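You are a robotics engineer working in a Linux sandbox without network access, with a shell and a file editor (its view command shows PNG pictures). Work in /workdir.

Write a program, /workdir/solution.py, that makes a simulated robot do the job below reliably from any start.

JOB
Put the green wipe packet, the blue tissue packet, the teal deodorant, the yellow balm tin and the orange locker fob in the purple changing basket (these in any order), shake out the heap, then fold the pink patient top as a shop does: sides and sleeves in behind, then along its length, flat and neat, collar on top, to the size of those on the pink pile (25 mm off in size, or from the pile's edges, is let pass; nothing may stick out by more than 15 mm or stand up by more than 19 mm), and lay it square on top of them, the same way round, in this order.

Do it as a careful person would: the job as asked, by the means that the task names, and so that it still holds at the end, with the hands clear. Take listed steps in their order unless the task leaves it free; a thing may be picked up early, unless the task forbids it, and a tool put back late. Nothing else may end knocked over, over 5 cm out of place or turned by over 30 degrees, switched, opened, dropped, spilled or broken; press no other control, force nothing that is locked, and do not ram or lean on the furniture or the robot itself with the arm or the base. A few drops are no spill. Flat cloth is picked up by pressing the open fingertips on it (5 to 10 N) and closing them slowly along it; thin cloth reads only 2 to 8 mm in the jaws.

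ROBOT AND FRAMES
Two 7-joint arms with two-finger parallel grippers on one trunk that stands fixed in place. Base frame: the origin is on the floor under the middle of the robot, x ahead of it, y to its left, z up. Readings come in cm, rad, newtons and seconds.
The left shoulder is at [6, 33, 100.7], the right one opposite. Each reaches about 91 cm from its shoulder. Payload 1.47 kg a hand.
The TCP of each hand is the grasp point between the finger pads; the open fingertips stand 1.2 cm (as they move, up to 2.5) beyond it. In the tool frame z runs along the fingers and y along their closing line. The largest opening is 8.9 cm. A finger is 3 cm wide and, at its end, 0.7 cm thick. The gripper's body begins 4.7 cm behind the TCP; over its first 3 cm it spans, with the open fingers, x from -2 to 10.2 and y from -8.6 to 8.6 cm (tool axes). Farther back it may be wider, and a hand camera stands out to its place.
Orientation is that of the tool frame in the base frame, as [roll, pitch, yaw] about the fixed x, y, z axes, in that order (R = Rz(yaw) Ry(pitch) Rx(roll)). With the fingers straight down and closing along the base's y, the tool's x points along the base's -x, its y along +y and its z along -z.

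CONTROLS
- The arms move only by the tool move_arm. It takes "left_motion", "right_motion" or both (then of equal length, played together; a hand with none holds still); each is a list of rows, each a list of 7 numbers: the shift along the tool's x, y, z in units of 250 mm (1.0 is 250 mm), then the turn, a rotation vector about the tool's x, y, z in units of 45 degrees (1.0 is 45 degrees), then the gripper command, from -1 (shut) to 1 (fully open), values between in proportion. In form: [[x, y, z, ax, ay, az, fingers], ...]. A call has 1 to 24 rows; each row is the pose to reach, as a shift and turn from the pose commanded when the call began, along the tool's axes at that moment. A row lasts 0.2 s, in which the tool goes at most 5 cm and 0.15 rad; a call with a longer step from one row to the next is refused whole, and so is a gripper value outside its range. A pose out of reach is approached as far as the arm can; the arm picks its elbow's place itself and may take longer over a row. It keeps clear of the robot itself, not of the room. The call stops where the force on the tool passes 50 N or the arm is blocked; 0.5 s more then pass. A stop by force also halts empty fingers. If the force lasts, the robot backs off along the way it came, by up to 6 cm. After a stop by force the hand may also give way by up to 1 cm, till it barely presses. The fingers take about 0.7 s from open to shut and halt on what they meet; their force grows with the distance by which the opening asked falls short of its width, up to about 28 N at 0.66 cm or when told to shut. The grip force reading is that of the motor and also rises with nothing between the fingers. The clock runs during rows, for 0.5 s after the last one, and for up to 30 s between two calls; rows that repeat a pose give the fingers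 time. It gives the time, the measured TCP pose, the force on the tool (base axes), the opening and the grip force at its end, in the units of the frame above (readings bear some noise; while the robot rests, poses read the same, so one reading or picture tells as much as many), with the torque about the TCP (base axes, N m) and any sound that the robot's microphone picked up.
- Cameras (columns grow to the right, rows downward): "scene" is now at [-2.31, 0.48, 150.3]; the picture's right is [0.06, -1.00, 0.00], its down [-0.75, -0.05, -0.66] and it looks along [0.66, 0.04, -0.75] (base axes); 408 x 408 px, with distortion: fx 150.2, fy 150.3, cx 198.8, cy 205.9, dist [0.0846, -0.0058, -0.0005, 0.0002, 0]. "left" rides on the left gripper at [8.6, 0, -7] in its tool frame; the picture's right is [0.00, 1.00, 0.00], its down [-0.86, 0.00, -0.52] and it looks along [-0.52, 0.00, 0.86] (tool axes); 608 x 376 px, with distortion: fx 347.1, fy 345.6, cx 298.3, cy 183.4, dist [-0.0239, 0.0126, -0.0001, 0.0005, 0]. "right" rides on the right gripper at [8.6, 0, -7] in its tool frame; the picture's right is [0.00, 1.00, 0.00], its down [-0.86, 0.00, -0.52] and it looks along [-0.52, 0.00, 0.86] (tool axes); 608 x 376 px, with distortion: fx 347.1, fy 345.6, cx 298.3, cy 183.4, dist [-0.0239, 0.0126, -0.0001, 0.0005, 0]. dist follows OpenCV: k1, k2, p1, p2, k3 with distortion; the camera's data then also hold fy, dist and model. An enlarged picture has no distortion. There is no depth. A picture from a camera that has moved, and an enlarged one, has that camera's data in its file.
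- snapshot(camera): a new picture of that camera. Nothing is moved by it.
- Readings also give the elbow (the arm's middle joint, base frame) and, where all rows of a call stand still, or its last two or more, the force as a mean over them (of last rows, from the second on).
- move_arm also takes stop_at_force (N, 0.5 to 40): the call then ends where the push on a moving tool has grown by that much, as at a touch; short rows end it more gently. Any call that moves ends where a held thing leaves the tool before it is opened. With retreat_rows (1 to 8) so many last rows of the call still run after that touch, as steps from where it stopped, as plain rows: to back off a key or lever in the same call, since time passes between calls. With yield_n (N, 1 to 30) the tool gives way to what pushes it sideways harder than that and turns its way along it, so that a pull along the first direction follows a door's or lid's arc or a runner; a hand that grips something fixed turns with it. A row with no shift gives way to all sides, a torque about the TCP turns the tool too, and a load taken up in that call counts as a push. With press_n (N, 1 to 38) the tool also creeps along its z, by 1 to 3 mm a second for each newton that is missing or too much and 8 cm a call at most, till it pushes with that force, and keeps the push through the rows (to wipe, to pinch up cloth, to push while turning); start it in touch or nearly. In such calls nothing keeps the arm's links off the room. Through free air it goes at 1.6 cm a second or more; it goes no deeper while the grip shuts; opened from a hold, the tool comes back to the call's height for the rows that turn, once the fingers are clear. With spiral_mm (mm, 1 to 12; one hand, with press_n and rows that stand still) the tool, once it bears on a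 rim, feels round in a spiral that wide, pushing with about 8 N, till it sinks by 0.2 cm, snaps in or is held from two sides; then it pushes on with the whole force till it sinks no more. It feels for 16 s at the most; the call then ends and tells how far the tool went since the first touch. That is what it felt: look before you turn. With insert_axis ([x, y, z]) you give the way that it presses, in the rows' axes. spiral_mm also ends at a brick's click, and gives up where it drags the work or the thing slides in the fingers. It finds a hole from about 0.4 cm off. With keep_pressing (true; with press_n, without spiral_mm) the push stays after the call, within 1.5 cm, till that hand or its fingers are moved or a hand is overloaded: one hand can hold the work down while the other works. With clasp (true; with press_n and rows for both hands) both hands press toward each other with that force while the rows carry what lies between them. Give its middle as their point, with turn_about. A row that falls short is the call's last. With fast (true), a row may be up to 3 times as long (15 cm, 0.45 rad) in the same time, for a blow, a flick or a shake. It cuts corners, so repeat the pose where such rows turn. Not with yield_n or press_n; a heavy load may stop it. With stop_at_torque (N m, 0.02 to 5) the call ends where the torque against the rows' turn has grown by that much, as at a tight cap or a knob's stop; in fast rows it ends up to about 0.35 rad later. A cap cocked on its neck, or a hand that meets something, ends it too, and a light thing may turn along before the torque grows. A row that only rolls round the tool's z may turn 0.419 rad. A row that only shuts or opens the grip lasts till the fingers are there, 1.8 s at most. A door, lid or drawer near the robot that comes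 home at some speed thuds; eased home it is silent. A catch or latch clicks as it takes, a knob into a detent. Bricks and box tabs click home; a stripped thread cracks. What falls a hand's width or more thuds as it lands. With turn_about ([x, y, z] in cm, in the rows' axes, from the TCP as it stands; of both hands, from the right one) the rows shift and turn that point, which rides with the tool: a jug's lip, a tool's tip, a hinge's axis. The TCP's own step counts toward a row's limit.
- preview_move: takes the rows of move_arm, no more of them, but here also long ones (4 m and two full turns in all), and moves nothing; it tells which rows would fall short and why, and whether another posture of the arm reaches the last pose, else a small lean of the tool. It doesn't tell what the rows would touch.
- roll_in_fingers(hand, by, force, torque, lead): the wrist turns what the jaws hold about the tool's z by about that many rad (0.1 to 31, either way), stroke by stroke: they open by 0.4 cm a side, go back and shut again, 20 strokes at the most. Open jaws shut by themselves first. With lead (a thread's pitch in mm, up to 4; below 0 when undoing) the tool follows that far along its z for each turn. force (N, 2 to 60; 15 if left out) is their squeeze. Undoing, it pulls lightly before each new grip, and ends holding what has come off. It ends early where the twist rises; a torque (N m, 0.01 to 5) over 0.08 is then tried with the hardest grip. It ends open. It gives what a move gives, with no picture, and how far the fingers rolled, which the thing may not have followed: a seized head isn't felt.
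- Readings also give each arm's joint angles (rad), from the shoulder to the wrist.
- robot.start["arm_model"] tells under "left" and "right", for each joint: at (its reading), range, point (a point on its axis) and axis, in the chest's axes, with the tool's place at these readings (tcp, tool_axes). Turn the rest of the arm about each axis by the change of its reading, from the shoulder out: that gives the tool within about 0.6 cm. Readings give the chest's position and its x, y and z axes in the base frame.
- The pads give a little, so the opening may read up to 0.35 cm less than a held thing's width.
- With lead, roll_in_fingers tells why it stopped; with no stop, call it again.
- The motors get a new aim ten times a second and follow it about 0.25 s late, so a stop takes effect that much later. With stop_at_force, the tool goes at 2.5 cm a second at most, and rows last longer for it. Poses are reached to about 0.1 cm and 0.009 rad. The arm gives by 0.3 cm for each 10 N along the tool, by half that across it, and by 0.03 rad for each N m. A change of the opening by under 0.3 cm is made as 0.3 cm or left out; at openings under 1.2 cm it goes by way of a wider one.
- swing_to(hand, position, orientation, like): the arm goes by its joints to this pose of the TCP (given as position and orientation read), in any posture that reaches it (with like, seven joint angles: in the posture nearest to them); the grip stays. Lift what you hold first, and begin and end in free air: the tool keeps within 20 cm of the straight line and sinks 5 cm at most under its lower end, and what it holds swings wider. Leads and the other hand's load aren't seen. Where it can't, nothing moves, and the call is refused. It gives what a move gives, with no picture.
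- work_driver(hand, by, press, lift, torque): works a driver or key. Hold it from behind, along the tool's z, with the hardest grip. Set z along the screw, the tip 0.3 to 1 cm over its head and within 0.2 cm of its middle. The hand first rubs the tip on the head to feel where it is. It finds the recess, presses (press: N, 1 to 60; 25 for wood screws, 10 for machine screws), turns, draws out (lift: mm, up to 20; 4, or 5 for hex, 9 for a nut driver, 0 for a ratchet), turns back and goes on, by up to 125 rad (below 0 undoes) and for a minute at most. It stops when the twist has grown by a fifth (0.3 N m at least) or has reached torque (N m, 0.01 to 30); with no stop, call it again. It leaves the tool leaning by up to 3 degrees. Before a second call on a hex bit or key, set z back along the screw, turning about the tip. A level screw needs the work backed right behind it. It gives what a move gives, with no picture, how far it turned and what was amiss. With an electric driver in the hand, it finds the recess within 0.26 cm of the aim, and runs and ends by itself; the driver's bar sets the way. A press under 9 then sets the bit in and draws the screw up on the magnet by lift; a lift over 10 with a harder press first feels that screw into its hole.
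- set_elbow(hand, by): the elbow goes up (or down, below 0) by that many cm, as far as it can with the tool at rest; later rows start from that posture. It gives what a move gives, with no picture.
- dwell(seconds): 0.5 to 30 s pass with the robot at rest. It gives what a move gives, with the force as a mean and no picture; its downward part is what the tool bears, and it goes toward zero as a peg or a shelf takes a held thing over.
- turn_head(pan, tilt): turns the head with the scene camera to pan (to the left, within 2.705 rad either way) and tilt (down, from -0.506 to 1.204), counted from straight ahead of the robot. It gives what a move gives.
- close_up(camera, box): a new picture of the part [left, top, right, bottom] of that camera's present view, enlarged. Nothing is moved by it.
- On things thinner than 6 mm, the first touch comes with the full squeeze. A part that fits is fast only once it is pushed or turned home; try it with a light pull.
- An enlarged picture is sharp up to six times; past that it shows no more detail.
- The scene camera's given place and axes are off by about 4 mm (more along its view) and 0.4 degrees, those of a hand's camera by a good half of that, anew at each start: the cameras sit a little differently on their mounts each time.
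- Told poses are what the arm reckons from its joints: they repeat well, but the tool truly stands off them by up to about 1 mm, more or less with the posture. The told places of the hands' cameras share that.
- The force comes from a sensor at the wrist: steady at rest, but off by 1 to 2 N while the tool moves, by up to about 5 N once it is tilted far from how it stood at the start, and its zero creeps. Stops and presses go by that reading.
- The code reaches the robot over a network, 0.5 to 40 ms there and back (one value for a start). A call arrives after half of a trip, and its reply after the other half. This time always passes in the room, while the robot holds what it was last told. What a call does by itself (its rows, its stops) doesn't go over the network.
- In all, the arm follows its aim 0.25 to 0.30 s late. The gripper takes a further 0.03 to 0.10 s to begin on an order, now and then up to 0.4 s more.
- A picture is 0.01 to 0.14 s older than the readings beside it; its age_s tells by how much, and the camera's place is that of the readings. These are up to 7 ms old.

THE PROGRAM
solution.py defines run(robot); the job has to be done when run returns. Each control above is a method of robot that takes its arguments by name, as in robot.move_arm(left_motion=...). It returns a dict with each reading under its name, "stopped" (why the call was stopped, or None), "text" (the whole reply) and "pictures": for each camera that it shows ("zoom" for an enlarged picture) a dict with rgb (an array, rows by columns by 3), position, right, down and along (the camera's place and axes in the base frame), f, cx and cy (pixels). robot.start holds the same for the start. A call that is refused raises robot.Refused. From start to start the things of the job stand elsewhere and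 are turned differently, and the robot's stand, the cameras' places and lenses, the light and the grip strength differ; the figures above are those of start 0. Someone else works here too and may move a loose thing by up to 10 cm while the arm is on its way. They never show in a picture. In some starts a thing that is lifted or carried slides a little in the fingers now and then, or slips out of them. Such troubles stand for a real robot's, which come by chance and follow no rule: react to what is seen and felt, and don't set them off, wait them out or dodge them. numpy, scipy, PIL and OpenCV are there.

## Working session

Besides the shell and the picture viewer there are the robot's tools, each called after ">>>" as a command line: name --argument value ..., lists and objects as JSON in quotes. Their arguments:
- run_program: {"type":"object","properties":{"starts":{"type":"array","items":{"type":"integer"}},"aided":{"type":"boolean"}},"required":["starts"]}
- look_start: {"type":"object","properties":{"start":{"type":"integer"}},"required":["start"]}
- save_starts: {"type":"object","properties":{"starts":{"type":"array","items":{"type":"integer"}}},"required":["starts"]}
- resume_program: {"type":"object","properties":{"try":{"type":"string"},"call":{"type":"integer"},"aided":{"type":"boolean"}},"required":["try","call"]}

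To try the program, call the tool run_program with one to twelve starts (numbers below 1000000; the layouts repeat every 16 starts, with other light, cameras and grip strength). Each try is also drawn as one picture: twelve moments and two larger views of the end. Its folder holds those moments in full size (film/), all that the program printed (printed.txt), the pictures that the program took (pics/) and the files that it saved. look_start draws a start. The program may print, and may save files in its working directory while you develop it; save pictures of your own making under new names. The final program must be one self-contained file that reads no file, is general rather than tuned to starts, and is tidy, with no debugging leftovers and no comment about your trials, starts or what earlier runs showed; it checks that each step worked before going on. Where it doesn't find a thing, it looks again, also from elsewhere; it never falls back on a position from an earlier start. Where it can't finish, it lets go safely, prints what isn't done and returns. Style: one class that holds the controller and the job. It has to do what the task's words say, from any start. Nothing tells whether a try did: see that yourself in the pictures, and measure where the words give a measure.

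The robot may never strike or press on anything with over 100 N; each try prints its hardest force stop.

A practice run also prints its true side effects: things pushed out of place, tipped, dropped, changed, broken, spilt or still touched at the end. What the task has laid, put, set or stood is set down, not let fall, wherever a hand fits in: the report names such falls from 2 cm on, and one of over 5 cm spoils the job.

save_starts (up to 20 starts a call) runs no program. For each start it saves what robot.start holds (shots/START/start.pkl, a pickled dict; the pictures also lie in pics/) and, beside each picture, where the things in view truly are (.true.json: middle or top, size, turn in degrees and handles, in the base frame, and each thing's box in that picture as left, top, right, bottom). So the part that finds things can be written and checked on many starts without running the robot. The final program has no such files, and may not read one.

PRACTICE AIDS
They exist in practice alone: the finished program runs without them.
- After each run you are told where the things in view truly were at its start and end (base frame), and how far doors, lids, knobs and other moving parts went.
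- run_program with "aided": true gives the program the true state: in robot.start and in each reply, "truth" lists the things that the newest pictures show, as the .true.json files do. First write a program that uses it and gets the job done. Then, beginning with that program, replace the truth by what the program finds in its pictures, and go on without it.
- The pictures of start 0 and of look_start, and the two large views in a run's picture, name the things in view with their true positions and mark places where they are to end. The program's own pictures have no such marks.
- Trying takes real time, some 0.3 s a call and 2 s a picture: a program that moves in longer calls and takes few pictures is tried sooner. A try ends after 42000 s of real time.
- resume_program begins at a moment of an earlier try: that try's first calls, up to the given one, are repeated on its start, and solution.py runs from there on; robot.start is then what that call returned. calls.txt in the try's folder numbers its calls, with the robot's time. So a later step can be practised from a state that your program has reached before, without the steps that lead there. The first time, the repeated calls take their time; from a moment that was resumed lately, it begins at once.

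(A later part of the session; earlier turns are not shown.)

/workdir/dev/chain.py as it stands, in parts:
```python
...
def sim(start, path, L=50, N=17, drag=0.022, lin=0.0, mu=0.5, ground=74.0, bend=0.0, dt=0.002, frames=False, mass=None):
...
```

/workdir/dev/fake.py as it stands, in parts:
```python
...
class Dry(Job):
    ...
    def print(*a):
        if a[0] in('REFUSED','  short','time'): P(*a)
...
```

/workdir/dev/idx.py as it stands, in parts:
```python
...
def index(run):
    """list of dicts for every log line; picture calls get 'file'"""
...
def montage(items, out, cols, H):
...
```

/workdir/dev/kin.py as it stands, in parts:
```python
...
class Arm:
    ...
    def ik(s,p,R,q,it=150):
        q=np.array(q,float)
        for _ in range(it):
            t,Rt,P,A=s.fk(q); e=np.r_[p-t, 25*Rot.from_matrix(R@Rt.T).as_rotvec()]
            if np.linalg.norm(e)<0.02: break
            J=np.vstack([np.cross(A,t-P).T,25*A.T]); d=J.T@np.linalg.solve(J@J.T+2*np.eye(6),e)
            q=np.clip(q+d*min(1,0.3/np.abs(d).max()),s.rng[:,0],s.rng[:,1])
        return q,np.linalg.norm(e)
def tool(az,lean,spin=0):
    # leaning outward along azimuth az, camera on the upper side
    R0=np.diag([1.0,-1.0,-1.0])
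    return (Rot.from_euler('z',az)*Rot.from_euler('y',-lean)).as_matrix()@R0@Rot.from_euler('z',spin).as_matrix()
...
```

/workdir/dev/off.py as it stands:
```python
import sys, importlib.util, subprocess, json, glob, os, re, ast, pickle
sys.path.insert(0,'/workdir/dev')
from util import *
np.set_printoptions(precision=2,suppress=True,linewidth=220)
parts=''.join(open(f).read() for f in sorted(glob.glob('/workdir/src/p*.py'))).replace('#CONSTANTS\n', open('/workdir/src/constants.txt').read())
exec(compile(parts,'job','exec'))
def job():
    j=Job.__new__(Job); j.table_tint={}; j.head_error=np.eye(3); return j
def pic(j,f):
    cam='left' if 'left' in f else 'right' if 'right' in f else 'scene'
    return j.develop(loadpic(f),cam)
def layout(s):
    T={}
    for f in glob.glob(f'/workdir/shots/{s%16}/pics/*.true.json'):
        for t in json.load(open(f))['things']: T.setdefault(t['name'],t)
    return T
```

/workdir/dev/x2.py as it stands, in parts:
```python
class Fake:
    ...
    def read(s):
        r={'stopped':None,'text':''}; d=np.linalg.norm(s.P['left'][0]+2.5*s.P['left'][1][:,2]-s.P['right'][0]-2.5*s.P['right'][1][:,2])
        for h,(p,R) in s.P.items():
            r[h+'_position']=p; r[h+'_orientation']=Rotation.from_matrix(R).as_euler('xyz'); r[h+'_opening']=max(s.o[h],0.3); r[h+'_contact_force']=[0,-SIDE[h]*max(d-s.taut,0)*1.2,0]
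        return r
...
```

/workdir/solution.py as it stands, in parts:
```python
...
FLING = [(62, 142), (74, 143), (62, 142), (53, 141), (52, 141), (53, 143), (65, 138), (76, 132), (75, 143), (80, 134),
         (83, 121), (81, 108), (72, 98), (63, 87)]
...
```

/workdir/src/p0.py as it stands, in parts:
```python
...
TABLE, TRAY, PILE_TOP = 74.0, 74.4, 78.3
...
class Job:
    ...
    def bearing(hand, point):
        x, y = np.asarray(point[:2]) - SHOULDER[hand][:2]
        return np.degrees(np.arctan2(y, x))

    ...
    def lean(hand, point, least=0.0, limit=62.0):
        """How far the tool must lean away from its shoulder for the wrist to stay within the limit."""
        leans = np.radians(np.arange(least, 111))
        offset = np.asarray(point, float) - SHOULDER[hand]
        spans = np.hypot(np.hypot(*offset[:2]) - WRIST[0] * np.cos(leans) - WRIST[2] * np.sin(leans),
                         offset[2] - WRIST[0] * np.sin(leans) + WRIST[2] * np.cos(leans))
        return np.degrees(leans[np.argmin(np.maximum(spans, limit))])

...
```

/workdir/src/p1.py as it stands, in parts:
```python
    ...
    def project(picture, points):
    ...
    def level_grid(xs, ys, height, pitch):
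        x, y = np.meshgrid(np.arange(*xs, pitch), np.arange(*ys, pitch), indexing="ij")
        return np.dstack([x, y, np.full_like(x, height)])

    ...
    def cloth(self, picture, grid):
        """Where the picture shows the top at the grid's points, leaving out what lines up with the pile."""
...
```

```bash
cd /workdir/dev; cat > /tmp/f.py <<'E'
exec(open('/workdir/dev/off.py').read())
from kin import Arm
j=job()
def run(hand,y,rows,leans,q0):
    a=Arm(hand); q=np.array(q0,float); out=[]
    prev=None
    for (x,z),ln in zip(rows,leans):
        p=np.array([x,y,z],float); need=j.lean(hand,p); R=j.tool(j.bearing(hand,p),max(ln,need))
        if prev is not None:
            for f in np.linspace(0,1,8)[1:]:
                q,e=a.ik(prev[0]+(p-prev[0])*f,prev[1]@Rotation.from_rotvec(Rotation.from_matrix(prev[1].T@R).as_rotvec()*f).as_matrix(),q,40)
        else: q,e=a.ik(p,R,q,300)
        prev=p,R
        print((x,z),'need',need,'lean',round(max(ln,need)),q.round(2),round(e,2), 'dq',(np.abs(q-out[-1]).max().round(2) if out else 0)); out.append(q.copy())
for hand,y,q0 in(('left',35,[0,0,0,1.5,0,0.5,0]),('left',35,[-1.2,-0.5,0.8,1.6,0.8,0.7,-0.5]),('right',-4,[0.4,0,0,1.5,0,0.5,0])):
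    print(hand); run(hand,y,FLING,[np.interp(z,(88,120),(40,70)) for x,z in FLING],q0)
print('low lean')
F=[(x,z-4) for x,z in FLING[:-2]]+[(72,96),(63,86)]
for hand,y,q0 in(('left',35,[0,0,0,1.5,0,0.5,0]),('left',35,[-1.2,-0.5,0.8,1.6,0.8,0.7,-0.5]),('right',-4,[0.4,0,0,1.5,0,0.5,0])):
    print(hand); run(hand,y,F,[np.interp(z,(86,132),(10,62)) for x,z in F],q0)
E
python3 /tmp/f.py
```

```text
left
(62, 142) need 47.0 lean 70 [-0.02 -0.26 -0.02  1.67 -0.01  0.5   0.01] 0.0 dq 0
(74, 143) need 67.0 lean 70 [-0.01  0.2  -0.02  1.12  0.01  0.6  -0.  ] 0.0 dq 0.55
(62, 142) need 47.0 lean 70 [-0.01 -0.26 -0.02  1.67 -0.01  0.5   0.01] 0.0 dq 0.55
(53, 141) need 36.0 lean 70 [-0.02 -0.56 -0.01  1.94 -0.02  0.53  0.02] 0.0 dq 0.3
(52, 141) need 35.0 lean 70 [-0.02 -0.59 -0.01  1.96 -0.02  0.55  0.02] 0.0 dq 0.03
(53, 143) need 40.0 lean 70 [-0.02 -0.53 -0.01  1.86 -0.02  0.59  0.01] 0.0 dq 0.1
(65, 138) need 44.0 lean 70 [-0.01 -0.2  -0.02  1.74 -0.01  0.38  0.01] 0.0 dq 0.32
(76, 132) need 51.0 lean 70 [-0.01  0.14 -0.02  1.52  0.01  0.25 -0.01] 0.0 dq 0.35
(75, 143) need 69.0 lean 70 [-0.01  0.25 -0.02  1.06  0.01  0.61 -0.  ] 0.0 dq 0.47
(80, 134) need 62.0 lean 70 [-0.01  0.32 -0.02  1.23  0.01  0.37 -0.01] 0.02 dq 0.25
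(83, 121) need 48.00000000000001 lean 70 [-0.02  0.4  -0.01  1.49  0.02  0.03 -0.02] 0.0 dq 0.34
(81, 108) need 29.000000000000004 lean 59 [-0.02  0.42 -0.01  1.7   0.02  0.   -0.02] 0.0 dq 0.21
(72, 98) need 1.0 lean 49 [-0.02  0.27 -0.    2.1   0.02 -0.09 -0.02] 0.0 dq 0.4
(63, 87) need 0.0 lean 40 [-0.04  0.26  0.01  2.4   0.02 -0.21 -0.02] 0.0 dq 0.3
left
(62, 142) need 47.0 lean 70 [-1.21 -0.46  0.84  1.62  0.82  0.67 -0.49] 0.0 dq 0
(74, 143) need 67.0 lean 70 [-2.35 -0.37  1.97  1.09  0.66  0.69 -0.31] 0.01 dq 1.14
(62, 142) need 47.0 lean 70 [-1.1  -0.41  0.78  1.63  0.7   0.63 -0.43] 0.0 dq 1.25
(53, 141) need 36.0 lean 70 [-0.91 -0.68  0.49  1.88  0.86  0.74 -0.55] 0.0 dq 0.29
(52, 141) need 35.0 lean 70 [-0.9  -0.71  0.47  1.9   0.86  0.76 -0.55] 0.0 dq 0.03
(53, 143) need 40.0 lean 70 [-0.93 -0.65  0.49  1.81  0.83  0.79 -0.52] 0.01 dq 0.1
(65, 138) need 44.0 lean 70 [-1.13 -0.35  0.89  1.7   0.7   0.49 -0.45] 0.0 dq 0.4
(76, 132) need 51.0 lean 70 [-2.25 -0.27  2.09  1.49  0.61  0.32 -0.41] 0.0 dq 1.2
(75, 143) need 69.0 lean 70 [-2.46 -0.39  2.1   1.03  0.63  0.7  -0.29] 0.01 dq 0.46
(80, 134) need 62.0 lean 70 [-2.5  -0.46  2.2   1.19  0.76  0.48 -0.41] 0.0 dq 0.22
(83, 121) need 48.00000000000001 lean 70 [-2.6  -0.51  2.46  1.39  1.02  0.18 -0.73] 0.0 dq 0.32
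(81, 108) need 29.000000000000004 lean 59 [-2.6  -0.52  2.52  1.59  1.07  0.16 -0.81] 0.0 dq 0.2
(72, 98) need 1.0 lean 49 [-2.56 -0.35  2.6   1.97  1.18  0.04 -0.98] 0.01 dq 0.38
(63, 87) need 0.0 lean 40 [-2.67 -0.32  2.79  2.15  1.7  -0.03 -1.5 ] 0.02 dq 0.52
right
(62, 142) need 57.00000000000001 lean 70 [ 0.44 -0.02  0.04  1.43  0.    0.51 -0.  ] 0.01 dq 0
(74, 143) need 81.0 lean 81 [ 0.4   0.39  0.    1.01 -0.    0.33  0.  ] 0.0 dq 0.42
(62, 142) need 57.00000000000001 lean 70 [ 0.44 -0.02  0.04  1.43  0.    0.51 -0.  ] 0.0 dq 0.41
(53, 141) need 45.0 lean 70 [ 0.48 -0.3   0.06  1.74  0.05  0.48 -0.03] 0.0 dq 0.31
(52, 141) need 44.0 lean 70 [ 0.49 -0.33  0.06  1.76  0.05  0.48 -0.03] 0.0 dq 0.03
(53, 143) need 48.00000000000001 lean 70 [ 0.48 -0.27  0.06  1.66  0.04  0.54 -0.03] 0.01 dq 0.11
(65, 138) need 53.0 lean 70 [ 0.43  0.03  0.03  1.49 -0.    0.4   0.  ] 0.0 dq 0.3
(76, 132) need 63.0 lean 70 [ 0.39  0.37 -0.    1.21  0.    0.33 -0.  ] 0.0 dq 0.34
(75, 143) need 84.0 lean 84 [ 0.4   0.42 -0.    1.   -0.    0.25  0.  ] 0.0 dq 0.21
(80, 134) need 79.0 lean 79 [ 0.38  0.54 -0.01  1.02  0.01  0.2  -0.  ] 0.02 dq 0.12
(83, 121) need 63.0 lean 70 [ 0.36  0.62 -0.01  1.14  0.01  0.15 -0.01] 0.0 dq 0.13
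(81, 108) need 42.0 lean 59 [ 0.37  0.61 -0.    1.4   0.01  0.11 -0.01] 0.0 dq 0.25
(72, 98) need 14.0 lean 49 [ 0.41  0.45 -0.    1.84 -0.   -0.    0.  ] 0.0 dq 0.44
(63, 87) need 0.0 lean 40 [ 0.47  0.42 -0.    2.13 -0.01 -0.11  0.01] 0.0 dq 0.3
low lean
left
(62, 138) need 40.0 lean 62 [-0.02 -0.25 -0.02  1.68 -0.01  0.63  0.01] 0.0 dq 0
(74, 139) need 59.00000000000001 lean 62 [-0.01  0.21 -0.02  1.12  0.01  0.73 -0.  ] 0.0 dq 0.55
(62, 138) need 40.0 lean 62 [-0.01 -0.25 -0.02  1.68 -0.01  0.63  0.01] 0.0 dq 0.55
(53, 137) need 28.0 lean 62 [-0.02 -0.55 -0.01  1.95 -0.02  0.66  0.01] 0.0 dq 0.3
(52, 137) need 27.0 lean 62 [-0.02 -0.58 -0.01  1.97 -0.02  0.67  0.01] 0.0 dq 0.03
(53, 139) need 32.0 lean 62 [-0.02 -0.52 -0.01  1.87 -0.02  0.71  0.01] 0.0 dq 0.1
(65, 134) need 37.0 lean 62 [-0.01 -0.19 -0.02  1.74 -0.01  0.51  0.01] 0.0 dq 0.33
(76, 128) need 44.0 lean 57 [-0.01  0.19 -0.02  1.42  0.01  0.53 -0.  ] 0.0 dq 0.38
(75, 139) need 61.0 lean 62 [-0.01  0.26 -0.02  1.06  0.01  0.74 -0.  ] 0.0 dq 0.37
(80, 130) need 55.0 lean 60 [-0.01  0.35 -0.02  1.17  0.01  0.58 -0.01] 0.02 dq 0.16
(83, 117) need 43.0 lean 45 [-0.02  0.54 -0.02  1.08  0.01  0.73 -0.01] 0.0 dq 0.19
(81, 104) need 25.0 lean 30 [-0.02  0.6  -0.02  1.21  0.01  0.81 -0.01] 0.0 dq 0.12
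(72, 96) need 0.0 lean 21 [-0.01  0.4  -0.02  1.67  0.01  0.7  -0.01] 0.0 dq 0.46
(63, 86) need 0.0 lean 10 [-0.02  0.34 -0.02  1.97  0.01  0.65 -0.01] 0.0 dq 0.3
left
(62, 138) need 40.0 lean 62 [-1.24 -0.46  0.86  1.64  0.75  0.79 -0.45] 0.02 dq 0
(74, 139) need 59.00000000000001 lean 62 [-2.36 -0.38  1.97  1.09  0.63  0.82 -0.29] 0.01 dq 1.12
(62, 138) need 40.0 lean 62 [-1.12 -0.41  0.8   1.65  0.64  0.74 -0.39] 0.0 dq 1.24
(53, 137) need 28.0 lean 62 [-0.94 -0.69  0.51  1.9   0.79  0.86 -0.51] 0.0 dq 0.29
(52, 137) need 27.0 lean 62 [-0.93 -0.71  0.49  1.92  0.8   0.87 -0.52] 0.0 dq 0.03
(53, 139) need 32.0 lean 62 [-0.96 -0.66  0.51  1.82  0.77  0.9  -0.48] 0.01 dq 0.1
(65, 134) need 37.0 lean 62 [-1.16 -0.35  0.92  1.71  0.62  0.6  -0.39] 0.0 dq 0.41
(76, 128) need 44.0 lean 57 [-2.29 -0.35  2.05  1.4   0.58  0.6  -0.33] 0.0 dq 1.13
(75, 139) need 61.0 lean 62 [-2.46 -0.41  2.07  1.03  0.62  0.83 -0.27] 0.01 dq 0.37
(80, 130) need 55.0 lean 60 [-2.53 -0.51  2.16  1.13  0.72  0.69 -0.34] 0.0 dq 0.14
(83, 117) need 43.0 lean 45 [-2.66 -0.7   2.24  1.04  0.75  0.86 -0.32] 0.0 dq 0.18
(81, 104) need 25.0 lean 30 [-2.65 -0.76  2.27  1.17  0.73  0.94 -0.33] 0.0 dq 0.13
(72, 96) need 0.0 lean 21 [-2.42 -0.59  2.2   1.63  0.66  0.83 -0.39] 0.0 dq 0.47
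(63, 86) need 0.0 lean 10 [-2.33 -0.55  2.2   1.94  0.64  0.78 -0.43] 0.0 dq 0.3
right
(62, 138) need 49.0 lean 62 [ 0.44 -0.01  0.04  1.43  0.    0.64 -0.  ] 0.01 dq 0
(74, 139) need 72.0 lean 72 [ 0.4   0.38  0.    1.03 -0.    0.48  0.  ] 0.0 dq 0.4
(62, 138) need 49.0 lean 62 [ 0.44 -0.01  0.04  1.43  0.    0.64 -0.  ] 0.0 dq 0.4
(53, 137) need 37.0 lean 62 [ 0.48 -0.29  0.06  1.74  0.04  0.6  -0.03] 0.0 dq 0.32
(52, 137) need 36.0 lean 62 [ 0.48 -0.32  0.06  1.77  0.05  0.61 -0.03] 0.0 dq 0.03
(53, 139) need 41.0 lean 62 [ 0.47 -0.26  0.06  1.66  0.04  0.66 -0.02] 0.01 dq 0.11
(65, 134) need 47.0 lean 62 [ 0.43  0.04  0.03  1.49 -0.    0.53  0.  ] 0.0 dq 0.31
(76, 128) need 56.0 lean 57 [ 0.39  0.44 -0.    1.07  0.    0.63 -0.  ] 0.0 dq 0.42
(75, 139) need 74.0 lean 74 [ 0.4   0.41  0.    1.01 -0.    0.43  0.  ] 0.0 dq 0.19
(80, 130) need 70.0 lean 70 [ 0.38  0.54 -0.01  1.02  0.01  0.36 -0.  ] 0.02 dq 0.13
(83, 117) need 58.00000000000001 lean 58 [ 0.37  0.67 -0.01  1.03  0.01  0.43 -0.  ] 0.0 dq 0.14
(81, 104) need 38.0 lean 38 [ 0.37  0.77 -0.01  1.01  0.01  0.7  -0.  ] 0.0 dq 0.27
(72, 96) need 13.0 lean 21 [ 0.41  0.62  0.01  1.32 -0.    0.83  0.  ] 0.0 dq 0.31
(63, 86) need 0.0 lean 10 [ 0.45  0.56  0.02  1.64 -0.02  0.77  0.01] 0.0 dq 0.32
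```

```bash
cd /workdir; cat dev/optfling2.py | head -30; cat > /tmp/f2.py <<'E'
import sys; sys.path.insert(0,'/workdir/dev')
from chain import *
np.set_printoptions(precision=0,suppress=True,linewidth=200)
F=[(62, 142), (74, 143), (62, 142), (53, 141), (52, 141), (53, 143), (65, 138), (76, 132), (75, 143), (80, 134),(83, 121), (81, 108), (72, 98), (63, 87)]
G=[(x,z-4) for x,z in F[:-2]]+[(72,96),(63,86)]
for P in (F,G):
    dr=[0.004,0.008,0.012,0.016,0.024]
    X=sim([P[0]]*5,[P[1:]]*5,L=57,drag=dr,bend=12)
    print([ (x[:,0].max().round(),x[-1,0].round()) for x in X])
E
python3 /tmp/f2.py; cd dev; python3 cls.py
```

```text
import sys; sys.path.insert(0,'dev')
from chain import *
np.set_printoptions(precision=0,suppress=True,linewidth=200)
n=int(sys.argv[1]); xmin=float(sys.argv[2]); step=float(sys.argv[3])
start=np.array([62,142.]); end=np.array([62,86.])
def xmax(z): return np.interp(z,[80,100,120,140,150,160],[87,88,86,79,73,65])
def fix(P):
    P=P.copy(); prev=np.tile(start,(len(P),1))
    for i in range(n):
        P[:,i,1]=np.clip(P[:,i,1],84,150); P[:,i,0]=np.clip(P[:,i,0],xmin,xmax(P[:,i,1]))
        d=P[:,i]-prev; m=np.linalg.norm(d,axis=1,keepdims=True); P[:,i]=prev+d*np.minimum(1,step/(m+1e-9)); prev=P[:,i]
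    return P
key=np.array([[62,142],[50,142],[46,142],[50,142],[63,141],[76,138],[82,130],[85,120],[86,108],[80,98],[71,91],[62,86]],float)
mu=np.stack([np.interp(np.linspace(0,len(key)-1,n+1)[1:],np.arange(len(key)),key[:,k]) for k in (0,1)],1)
sd=np.ones_like(mu)*6; rng=np.random.default_rng(0)
for it in range(20):
    B=120; P=fix(mu+sd*rng.standard_normal((B,n,2))); P[0]=fix(mu[None])[0]
    tips=[]
    for L in (62,45):
        X=sim(np.tile(start,(2*B,1)),np.concatenate([P,P]),L=L,N=14,drag=[0.015]*B+[0.028]*B,bend=8,dt=0.003)
        tips.append(X[:,-1,0].reshape(2,B))
    tip=np.concatenate(tips); sc=np.minimum(tip,np.array([122,122,108,108])[:,None]).mean(0)-1.0*np.linalg.norm(P[:,-1]-end,axis=1)-0.04*np.abs(np.diff(P,2,axis=1)).sum((1,2))
    o=np.argsort(-sc)[:15]; mu=P[o].mean(0); sd=0.6*sd+0.4*(P[o].std(0)+0.3)
    if it%6==0 or it==19: print(it,sc[o[0]].round(1),tip[:,o[0]],tip[:,0])
print(start,fix(mu[None])[0].round().astype(int).tolist())
[(np.float64(108.0), np.float64(108.0)), (np.float64(108.0), np.float64(108.0)), (np.float64(108.0), np.float64(108.0)), (np.float64(107.0), np.float64(107.0)), (np.float64(104.0), np.float64(104.0))]
[(np.float64(112.0), np.float64(112.0)), (np.float64(113.0), np.float64(113.0)), (np.float64(111.0), np.float64(111.0)), (np.float64(109.0), np.float64(109.0)), (np.float64(105.0), np.float64(105.0))]
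201 128 span 69 max 38 at +12 w9 34 w25 50 r 0.67 deep -1 step 23 at +17
201 143 span 40 max 60 at -2 w9 16 w25 32 r 0.51 deep -6 step 28 at +15
201 173 span 72 max 40 at +11 w9 34 w25 58 r 0.59 deep -1 step 18 at +17
201 189 span 42 max 64 at -7 w9 12 w25 38 r 0.32 deep -7 step 38 at +15
202 116 span 64 max 32 at -7 w9 42 w25 60 r 0.70 deep -4 step 22 at -28
202 161 span 59 max 29 at -7 w9 22 w25 62 r 0.36 deep -7 step 6 at -25
202 197 span 62 max 26 at -5 w9 28 w25 62 r 0.45 deep -2 step 8 at +26
202 211 span 33 max 58 at -12 w9 28 w25 34 r 0.84 deep -1 step 2 at +3
203 119 span 67 max 39 at -16 w9 36 w25 52 r 0.68 deep -1 step 22 at -20
203 133 span 39 max 60 at +2 w9 20 w25 36 r 0.55 deep +5 step 26 at -15
203 156 span 59 max 37 at -2 w9 38 w25 52 r 0.72 deep +1 step 26 at -19
203 169 span 37 max 47 at +1 w9 20 w25 26 r 0.77 deep +6 step 20 at -8
203 208 span 69 max 34 at -8 w9 38 w25 58 r 0.67 deep +1 step 23 at -20
203 225 span 46 max 56 at +5 w9 22 w25 50 r 0.44 deep +10 step 10 at -0
203 238 span 36 max 62 at +25 w9 44 w25 46 r 0.98 deep +4 step 4 at -4
204 108 span 64 max 45 at +16 w9 44 w25 46 r 0.96 deep -2 step 40 at -25
204 122 span 39 max 56 at -6 w9 10 w25 40 r 0.24 deep -4 step 28 at -14
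204 136 span 37 max 58 at +1 w9 42 w25 42 r 1.00 deep -0 step 2 at -14
204 251 span 63 max 28 at +18 w9 26 w25 63 r 0.40 deep +12 step 10 at +27
205 110 span 69 max 40 at -13 w9 34 w25 52 r 0.66 deep -1 step 20 at -19
205 125 span 42 max 62 at +2 w9 19 w25 36 r 0.52 deep +3 step 26 at -17
206 118 span 61 max 34 at +23 w9 45 w25 57 r 0.79 deep +6 step 7 at -19
206 153 span 61 max 36 at -7 w9 20 w25 59 r 0.34 deep -2 step 6 at -22
206 166 span 35 max 62 at -2 w9 28 w25 44 r 0.65 deep +6 step 6 at -5
207 138 span 66 max 32 at -2 w9 34 w25 64 r 0.53 deep -2 step 6 at -29
207 173 span 57 max 34 at +14 w9 26 w25 57 r 0.46 deep +11 step 10 at -24
208 109 span 67 max 32 at -5 w9 36 w25 58 r 0.62 deep -5 step 18 at -26
208 130 span 45 max 64 at +11 w9 17 w25 50 r 0.34 deep +14 step 18 at -18
208 143 span 37 max 57 at +6 w9 35 w25 41 r 0.85 deep +7 step 46 at -14
208 160 span 47 max 64 at +10 w9 22 w25 50 r 0.44 deep +12 step 38 at -17
208 198 span 70 max 42 at -12 w9 34 w25 50 r 0.66 deep +2 step 22 at -16
208 215 span 46 max 59 at +3 w9 18 w25 42 r 0.42 deep +5 step 13 at -4
208 240 span 64 max 40 at -9 w9 34 w25 50 r 0.68 deep +2 step 24 at -16
208 256 span 44 max 54 at -5 w9 24 w25 38 r 0.65 deep +3 step 30 at -13
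209 122 span 69 max 31 at -8 w9 24 w25 67 r 0.35 deep -4 step 6 at +14
209 158 span 58 max 35 at +19 w9 26 w25 60 r 0.43 deep +10 step 10 at +23
209 172 span 36 max 52 at -1 w9 23 w25 26 r 0.90 deep -2 step 36 at -14
209 200 span 64 max 34 at +0 w9 37 w25 62 r 0.59 deep -1 step 8 at +24
209 214 span 35 max 60 at -0 w9 24 w25 27 r 0.91 deep -6 step 31 at +9
210 113 span 71 max 46 at -15 w9 30 w25 49 r 0.61 deep -1 step 26 at -19
210 129 span 43 max 68 at +10 w9 10 w25 47 r 0.22 deep +10 step 16 at +15
210 170 span 69 max 40 at -5 w9 30 w25 52 r 0.56 deep +2 step 18 at -12
210 186 span 44 max 60 at +3 w9 19 w25 34 r 0.56 deep +5 step 16 at -8
210 214 span 66 max 42 at -12 w9 32 w25 48 r 0.68 deep -1 step 20 at -17
210 229 span 42 max 57 at +1 w9 20 w25 36 r 0.57 deep +5 step 22 at -17
211 111 span 61 max 29 at -1 w9 22 w25 54 r 0.42 deep -3 step 6 at +10
211 124 span 35 max 62 at +7 w9 10 w25 36 r 0.27 deep +8 step 24 at +11
211 138 span 39 max 56 at +1 w9 42 w25 42 r 1.00 deep -1 step 2 at +13
211 180 span 71 max 45 at +13 w9 34 w25 48 r 0.71 deep -0 step 24 at +17
211 199 span 50 max 58 at -8 w9 22 w25 57 r 0.38 deep -9 step 8 at -21
211 213 span 35 max 60 at -13 w9 32 w25 37 r 0.85 deep -4 step 4 at +7
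211 264 span 53 max 36 at +17 w9 26 w25 42 r 0.64 deep +10 step 12 at +22
```

```bash
cd /workdir/dev; cat > /tmp/m.py <<'E'
import sys; sys.path.insert(0,'/workdir/dev')
from idx import *
want={201:[128,143,173,189],202:[116,161,211],203:[119,133,169,225,238],204:[108,122],205:[125],206:[118,153,166],208:[130,143,160,256],209:[122,172,214],210:[113,129,186],211:[111,124,213,264]}
items=[]
for s,ns in want.items():
    I=index(f'/workdir/runs/016_start{s}')
    items+=[(d['file'],f"{s} {d['n']}") for d in I if 'file' in d and d['n'] in ns]
montage(items,'/tmp/a.png',8,240)
E
python3 /tmp/m.py
```

```text
(no output)
```

View /tmp/a.png

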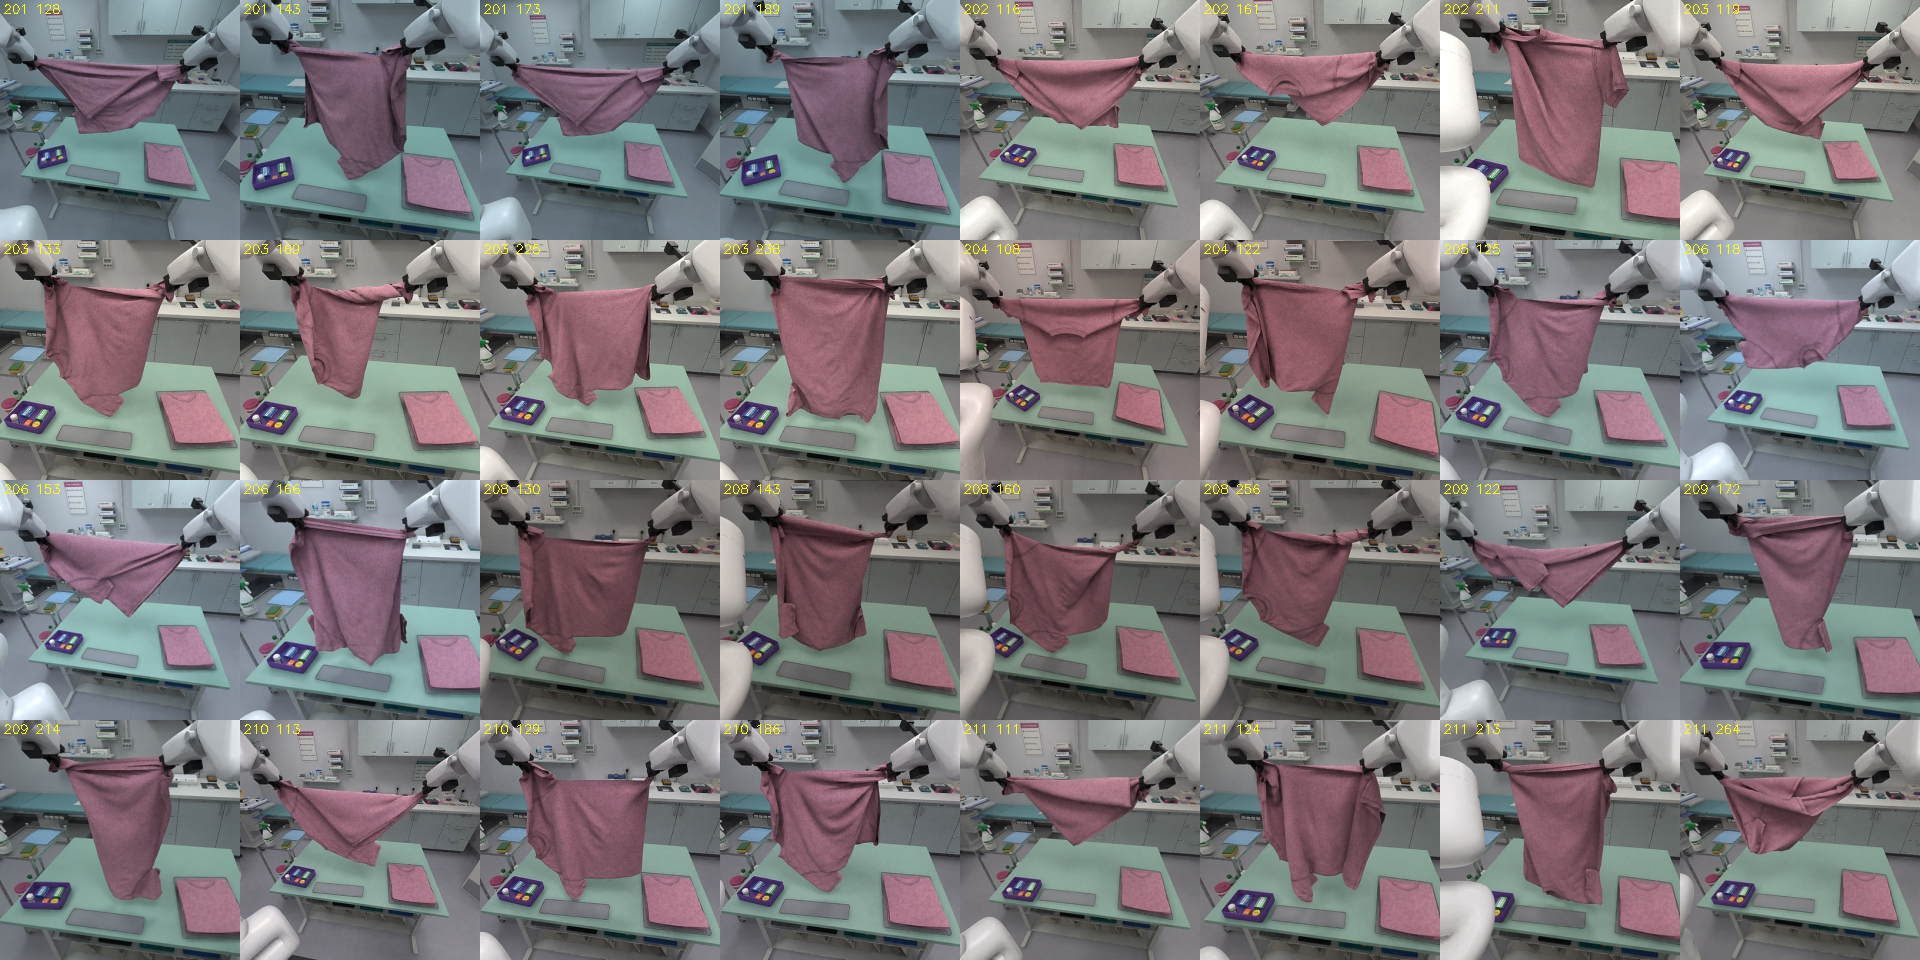

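```bash
cd /workdir/dev; cat > /tmp/n.py <<'E'
exec(open('/workdir/dev/off.py').read())
from idx import *
import matplotlib; matplotlib.use('Agg')
E
cat > /tmp/n.py <<'E'
exec(open('/workdir/dev/off.py').read())
from idx import *
run='/workdir/runs/016_start204'; I=index(run); j=job()
fl=[d for d in I if 'file' in d and 'left' in d['file']]
pic(j,fl[0]['file'])
st=[eval(d['line'].split('STATE')[1]) for d in I if 'STATE' in d['line']][0]; j.pile=(np.array(st['pile'][0]),st['pile'][1])
ims=[]
for n,c in((154,(78,18)),(170,(62,28)),(200,(68,15))):
    d=[d for d in fl if d['n']==n][0]; p=pic(j,d['file'])
    grid=j.level_grid((c[0]-22,c[0]+22),(c[1]-30,c[1]+30),TABLE+.5,0.1)
    m=j.cloth(p,grid); s=grid[m][:,:2]
    if n==154:
        for y in np.arange(-4,42,1.5): print(y, s[abs(s[:,1]-y)<0.2,0].max().round(1) if (abs(s[:,1]-y)<0.2).any() else None,end='; ')
        print([dd.get('truth') for dd in I if dd.get('n')==154])
    rgb=cv2.imread(d['file']); im=cv2.remap(rgb,j.project(p,grid).astype(np.float32),None,cv2.INTER_LINEAR)[::-1,::-1]; ims.append(im)
cv2.imwrite('/tmp/a.png',np.hstack(ims))
E
python3 /tmp/n.py; python3 - <<'E'
import sys; sys.path.insert(0,'/workdir/dev')
exec(open('/workdir/dev/off.py').read())
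for s in range(16):
    T=layout(s)
    if s==0: print({k:v for k,v in T.items()})
E
```

```text
-4.0 75.3; -2.5 76.3; -1.0 77.1; 0.5 77.9; 2.0 78.7; 3.5 79.4; 5.0 80.1; 6.5 80.6; 8.0 81.0; 9.5 81.7; 11.0 83.4; 12.5 83.2; 14.0 82.8; 15.5 82.5; 17.0 82.3; 18.5 82.2; 20.0 82.1; 21.5 82.2; 23.0 82.4; 24.5 82.6; 26.0 82.9; 27.5 81.3; 29.0 80.8; 30.5 80.2; 32.0 79.6; 33.5 78.9; 35.0 78.3; 36.5 77.5; 38.0 76.8; 39.5 74.9; 41.0 None; [{'corners': [[47.1, 34.5, 73.3], [24.6, 3.0, 81.0], [72.4, -7.6, 75.2], [76.8, 37.0, 75.6]], 'top_z': 84.3, 'own_corners': [[27.8, 1.9, 83.2], [31.3, 21.8, 48.1], [70.5, 29.0, 74.5], [69.9, -1.9, 76.1]], 'lies_open': 0.57, 'neck': [82.1, 18.0, 74.4]}]
{'green wipe packet': {'name': 'green wipe packet', 'centre': [56.7, 31.9, 75.4], 'size': [7.0, 4.2, 2.0], 'yaw': -4.0, 'tilt': 0, 'foot_top_z': [74.4, 76.4], 'box': [150, 207, 161, 217]}, 'cubicle basket': {'name': 'cubicle basket', 'top': [66.6, 53.0, 74.4], 'size': [19.4, 14.4], 'yaw': -111.0}, 'blue tissue packet': {'name': 'blue tissue packet', 'centre': [56.2, 24.5, 75.5], 'size': [7.0, 4.5, 2.2], 'yaw': -4.0, 'tilt': 0, 'foot_top_z': [74.4, 76.6], 'box': [162, 207, 172, 219]}, 'teal deodorant': {'name': 'teal deodorant', 'centre': [55.7, 17.5, 77.5], 'size': [3.0, 3.0, 6.2], 'yaw': -94.0, 'tilt': 0, 'foot_top_z': [74.4, 80.6], 'box': [175, 207, 180, 217]}, 'yellow balm tin': {'name': 'yellow balm tin', 'centre': [55.3, 11.1, 75.5], 'size': [3.6, 3.6, 2.2], 'yaw': -94.0, 'tilt': 0, 'foot_top_z': [74.4, 76.6], 'box': [186, 212, 191, 218]}, 'orange locker fob': {'name': 'orange locker fob', 'centre': [54.8, 4.7, 75.2], 'size': [3.0, 4.6, 1.6], 'yaw': -94.0, 'tilt': 0, 'foot_top_z': [74.4, 76.0], 'box': [196, 213, 201, 220]}, 'pink patient top': {'name': 'pink patient top', 'centre': [80.2, 14.3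, 78.4], 'corners': [[86.5, 21.8, 80.1], [71.1, 21.3, 74.3], [73.6, -0.3, 74.7], [91.1, 7.1, 75.0]], 'top_z': 88.4, 'own_corners': [[70.8, 13.4, 74.4], [81.2, 16.1, 74.2], [72.1, 1.7, 75.2], [73.3, 20.2, 74.1]], 'lies_open': 0.12, 'neck': [91.1, 11.1, 74.5], 'box': [173, 168, 207, 199]}, 'toiletries tray': {'name': 'toiletries tray', 'centre': [55.8, 18.5, 74.4], 'size': [36.0, 9.2, 0.8], 'yaw': -94.0, 'tilt': 0, 'foot_top_z': [74.0, 74.8], 'box': [147, 207, 205, 224]}}
```

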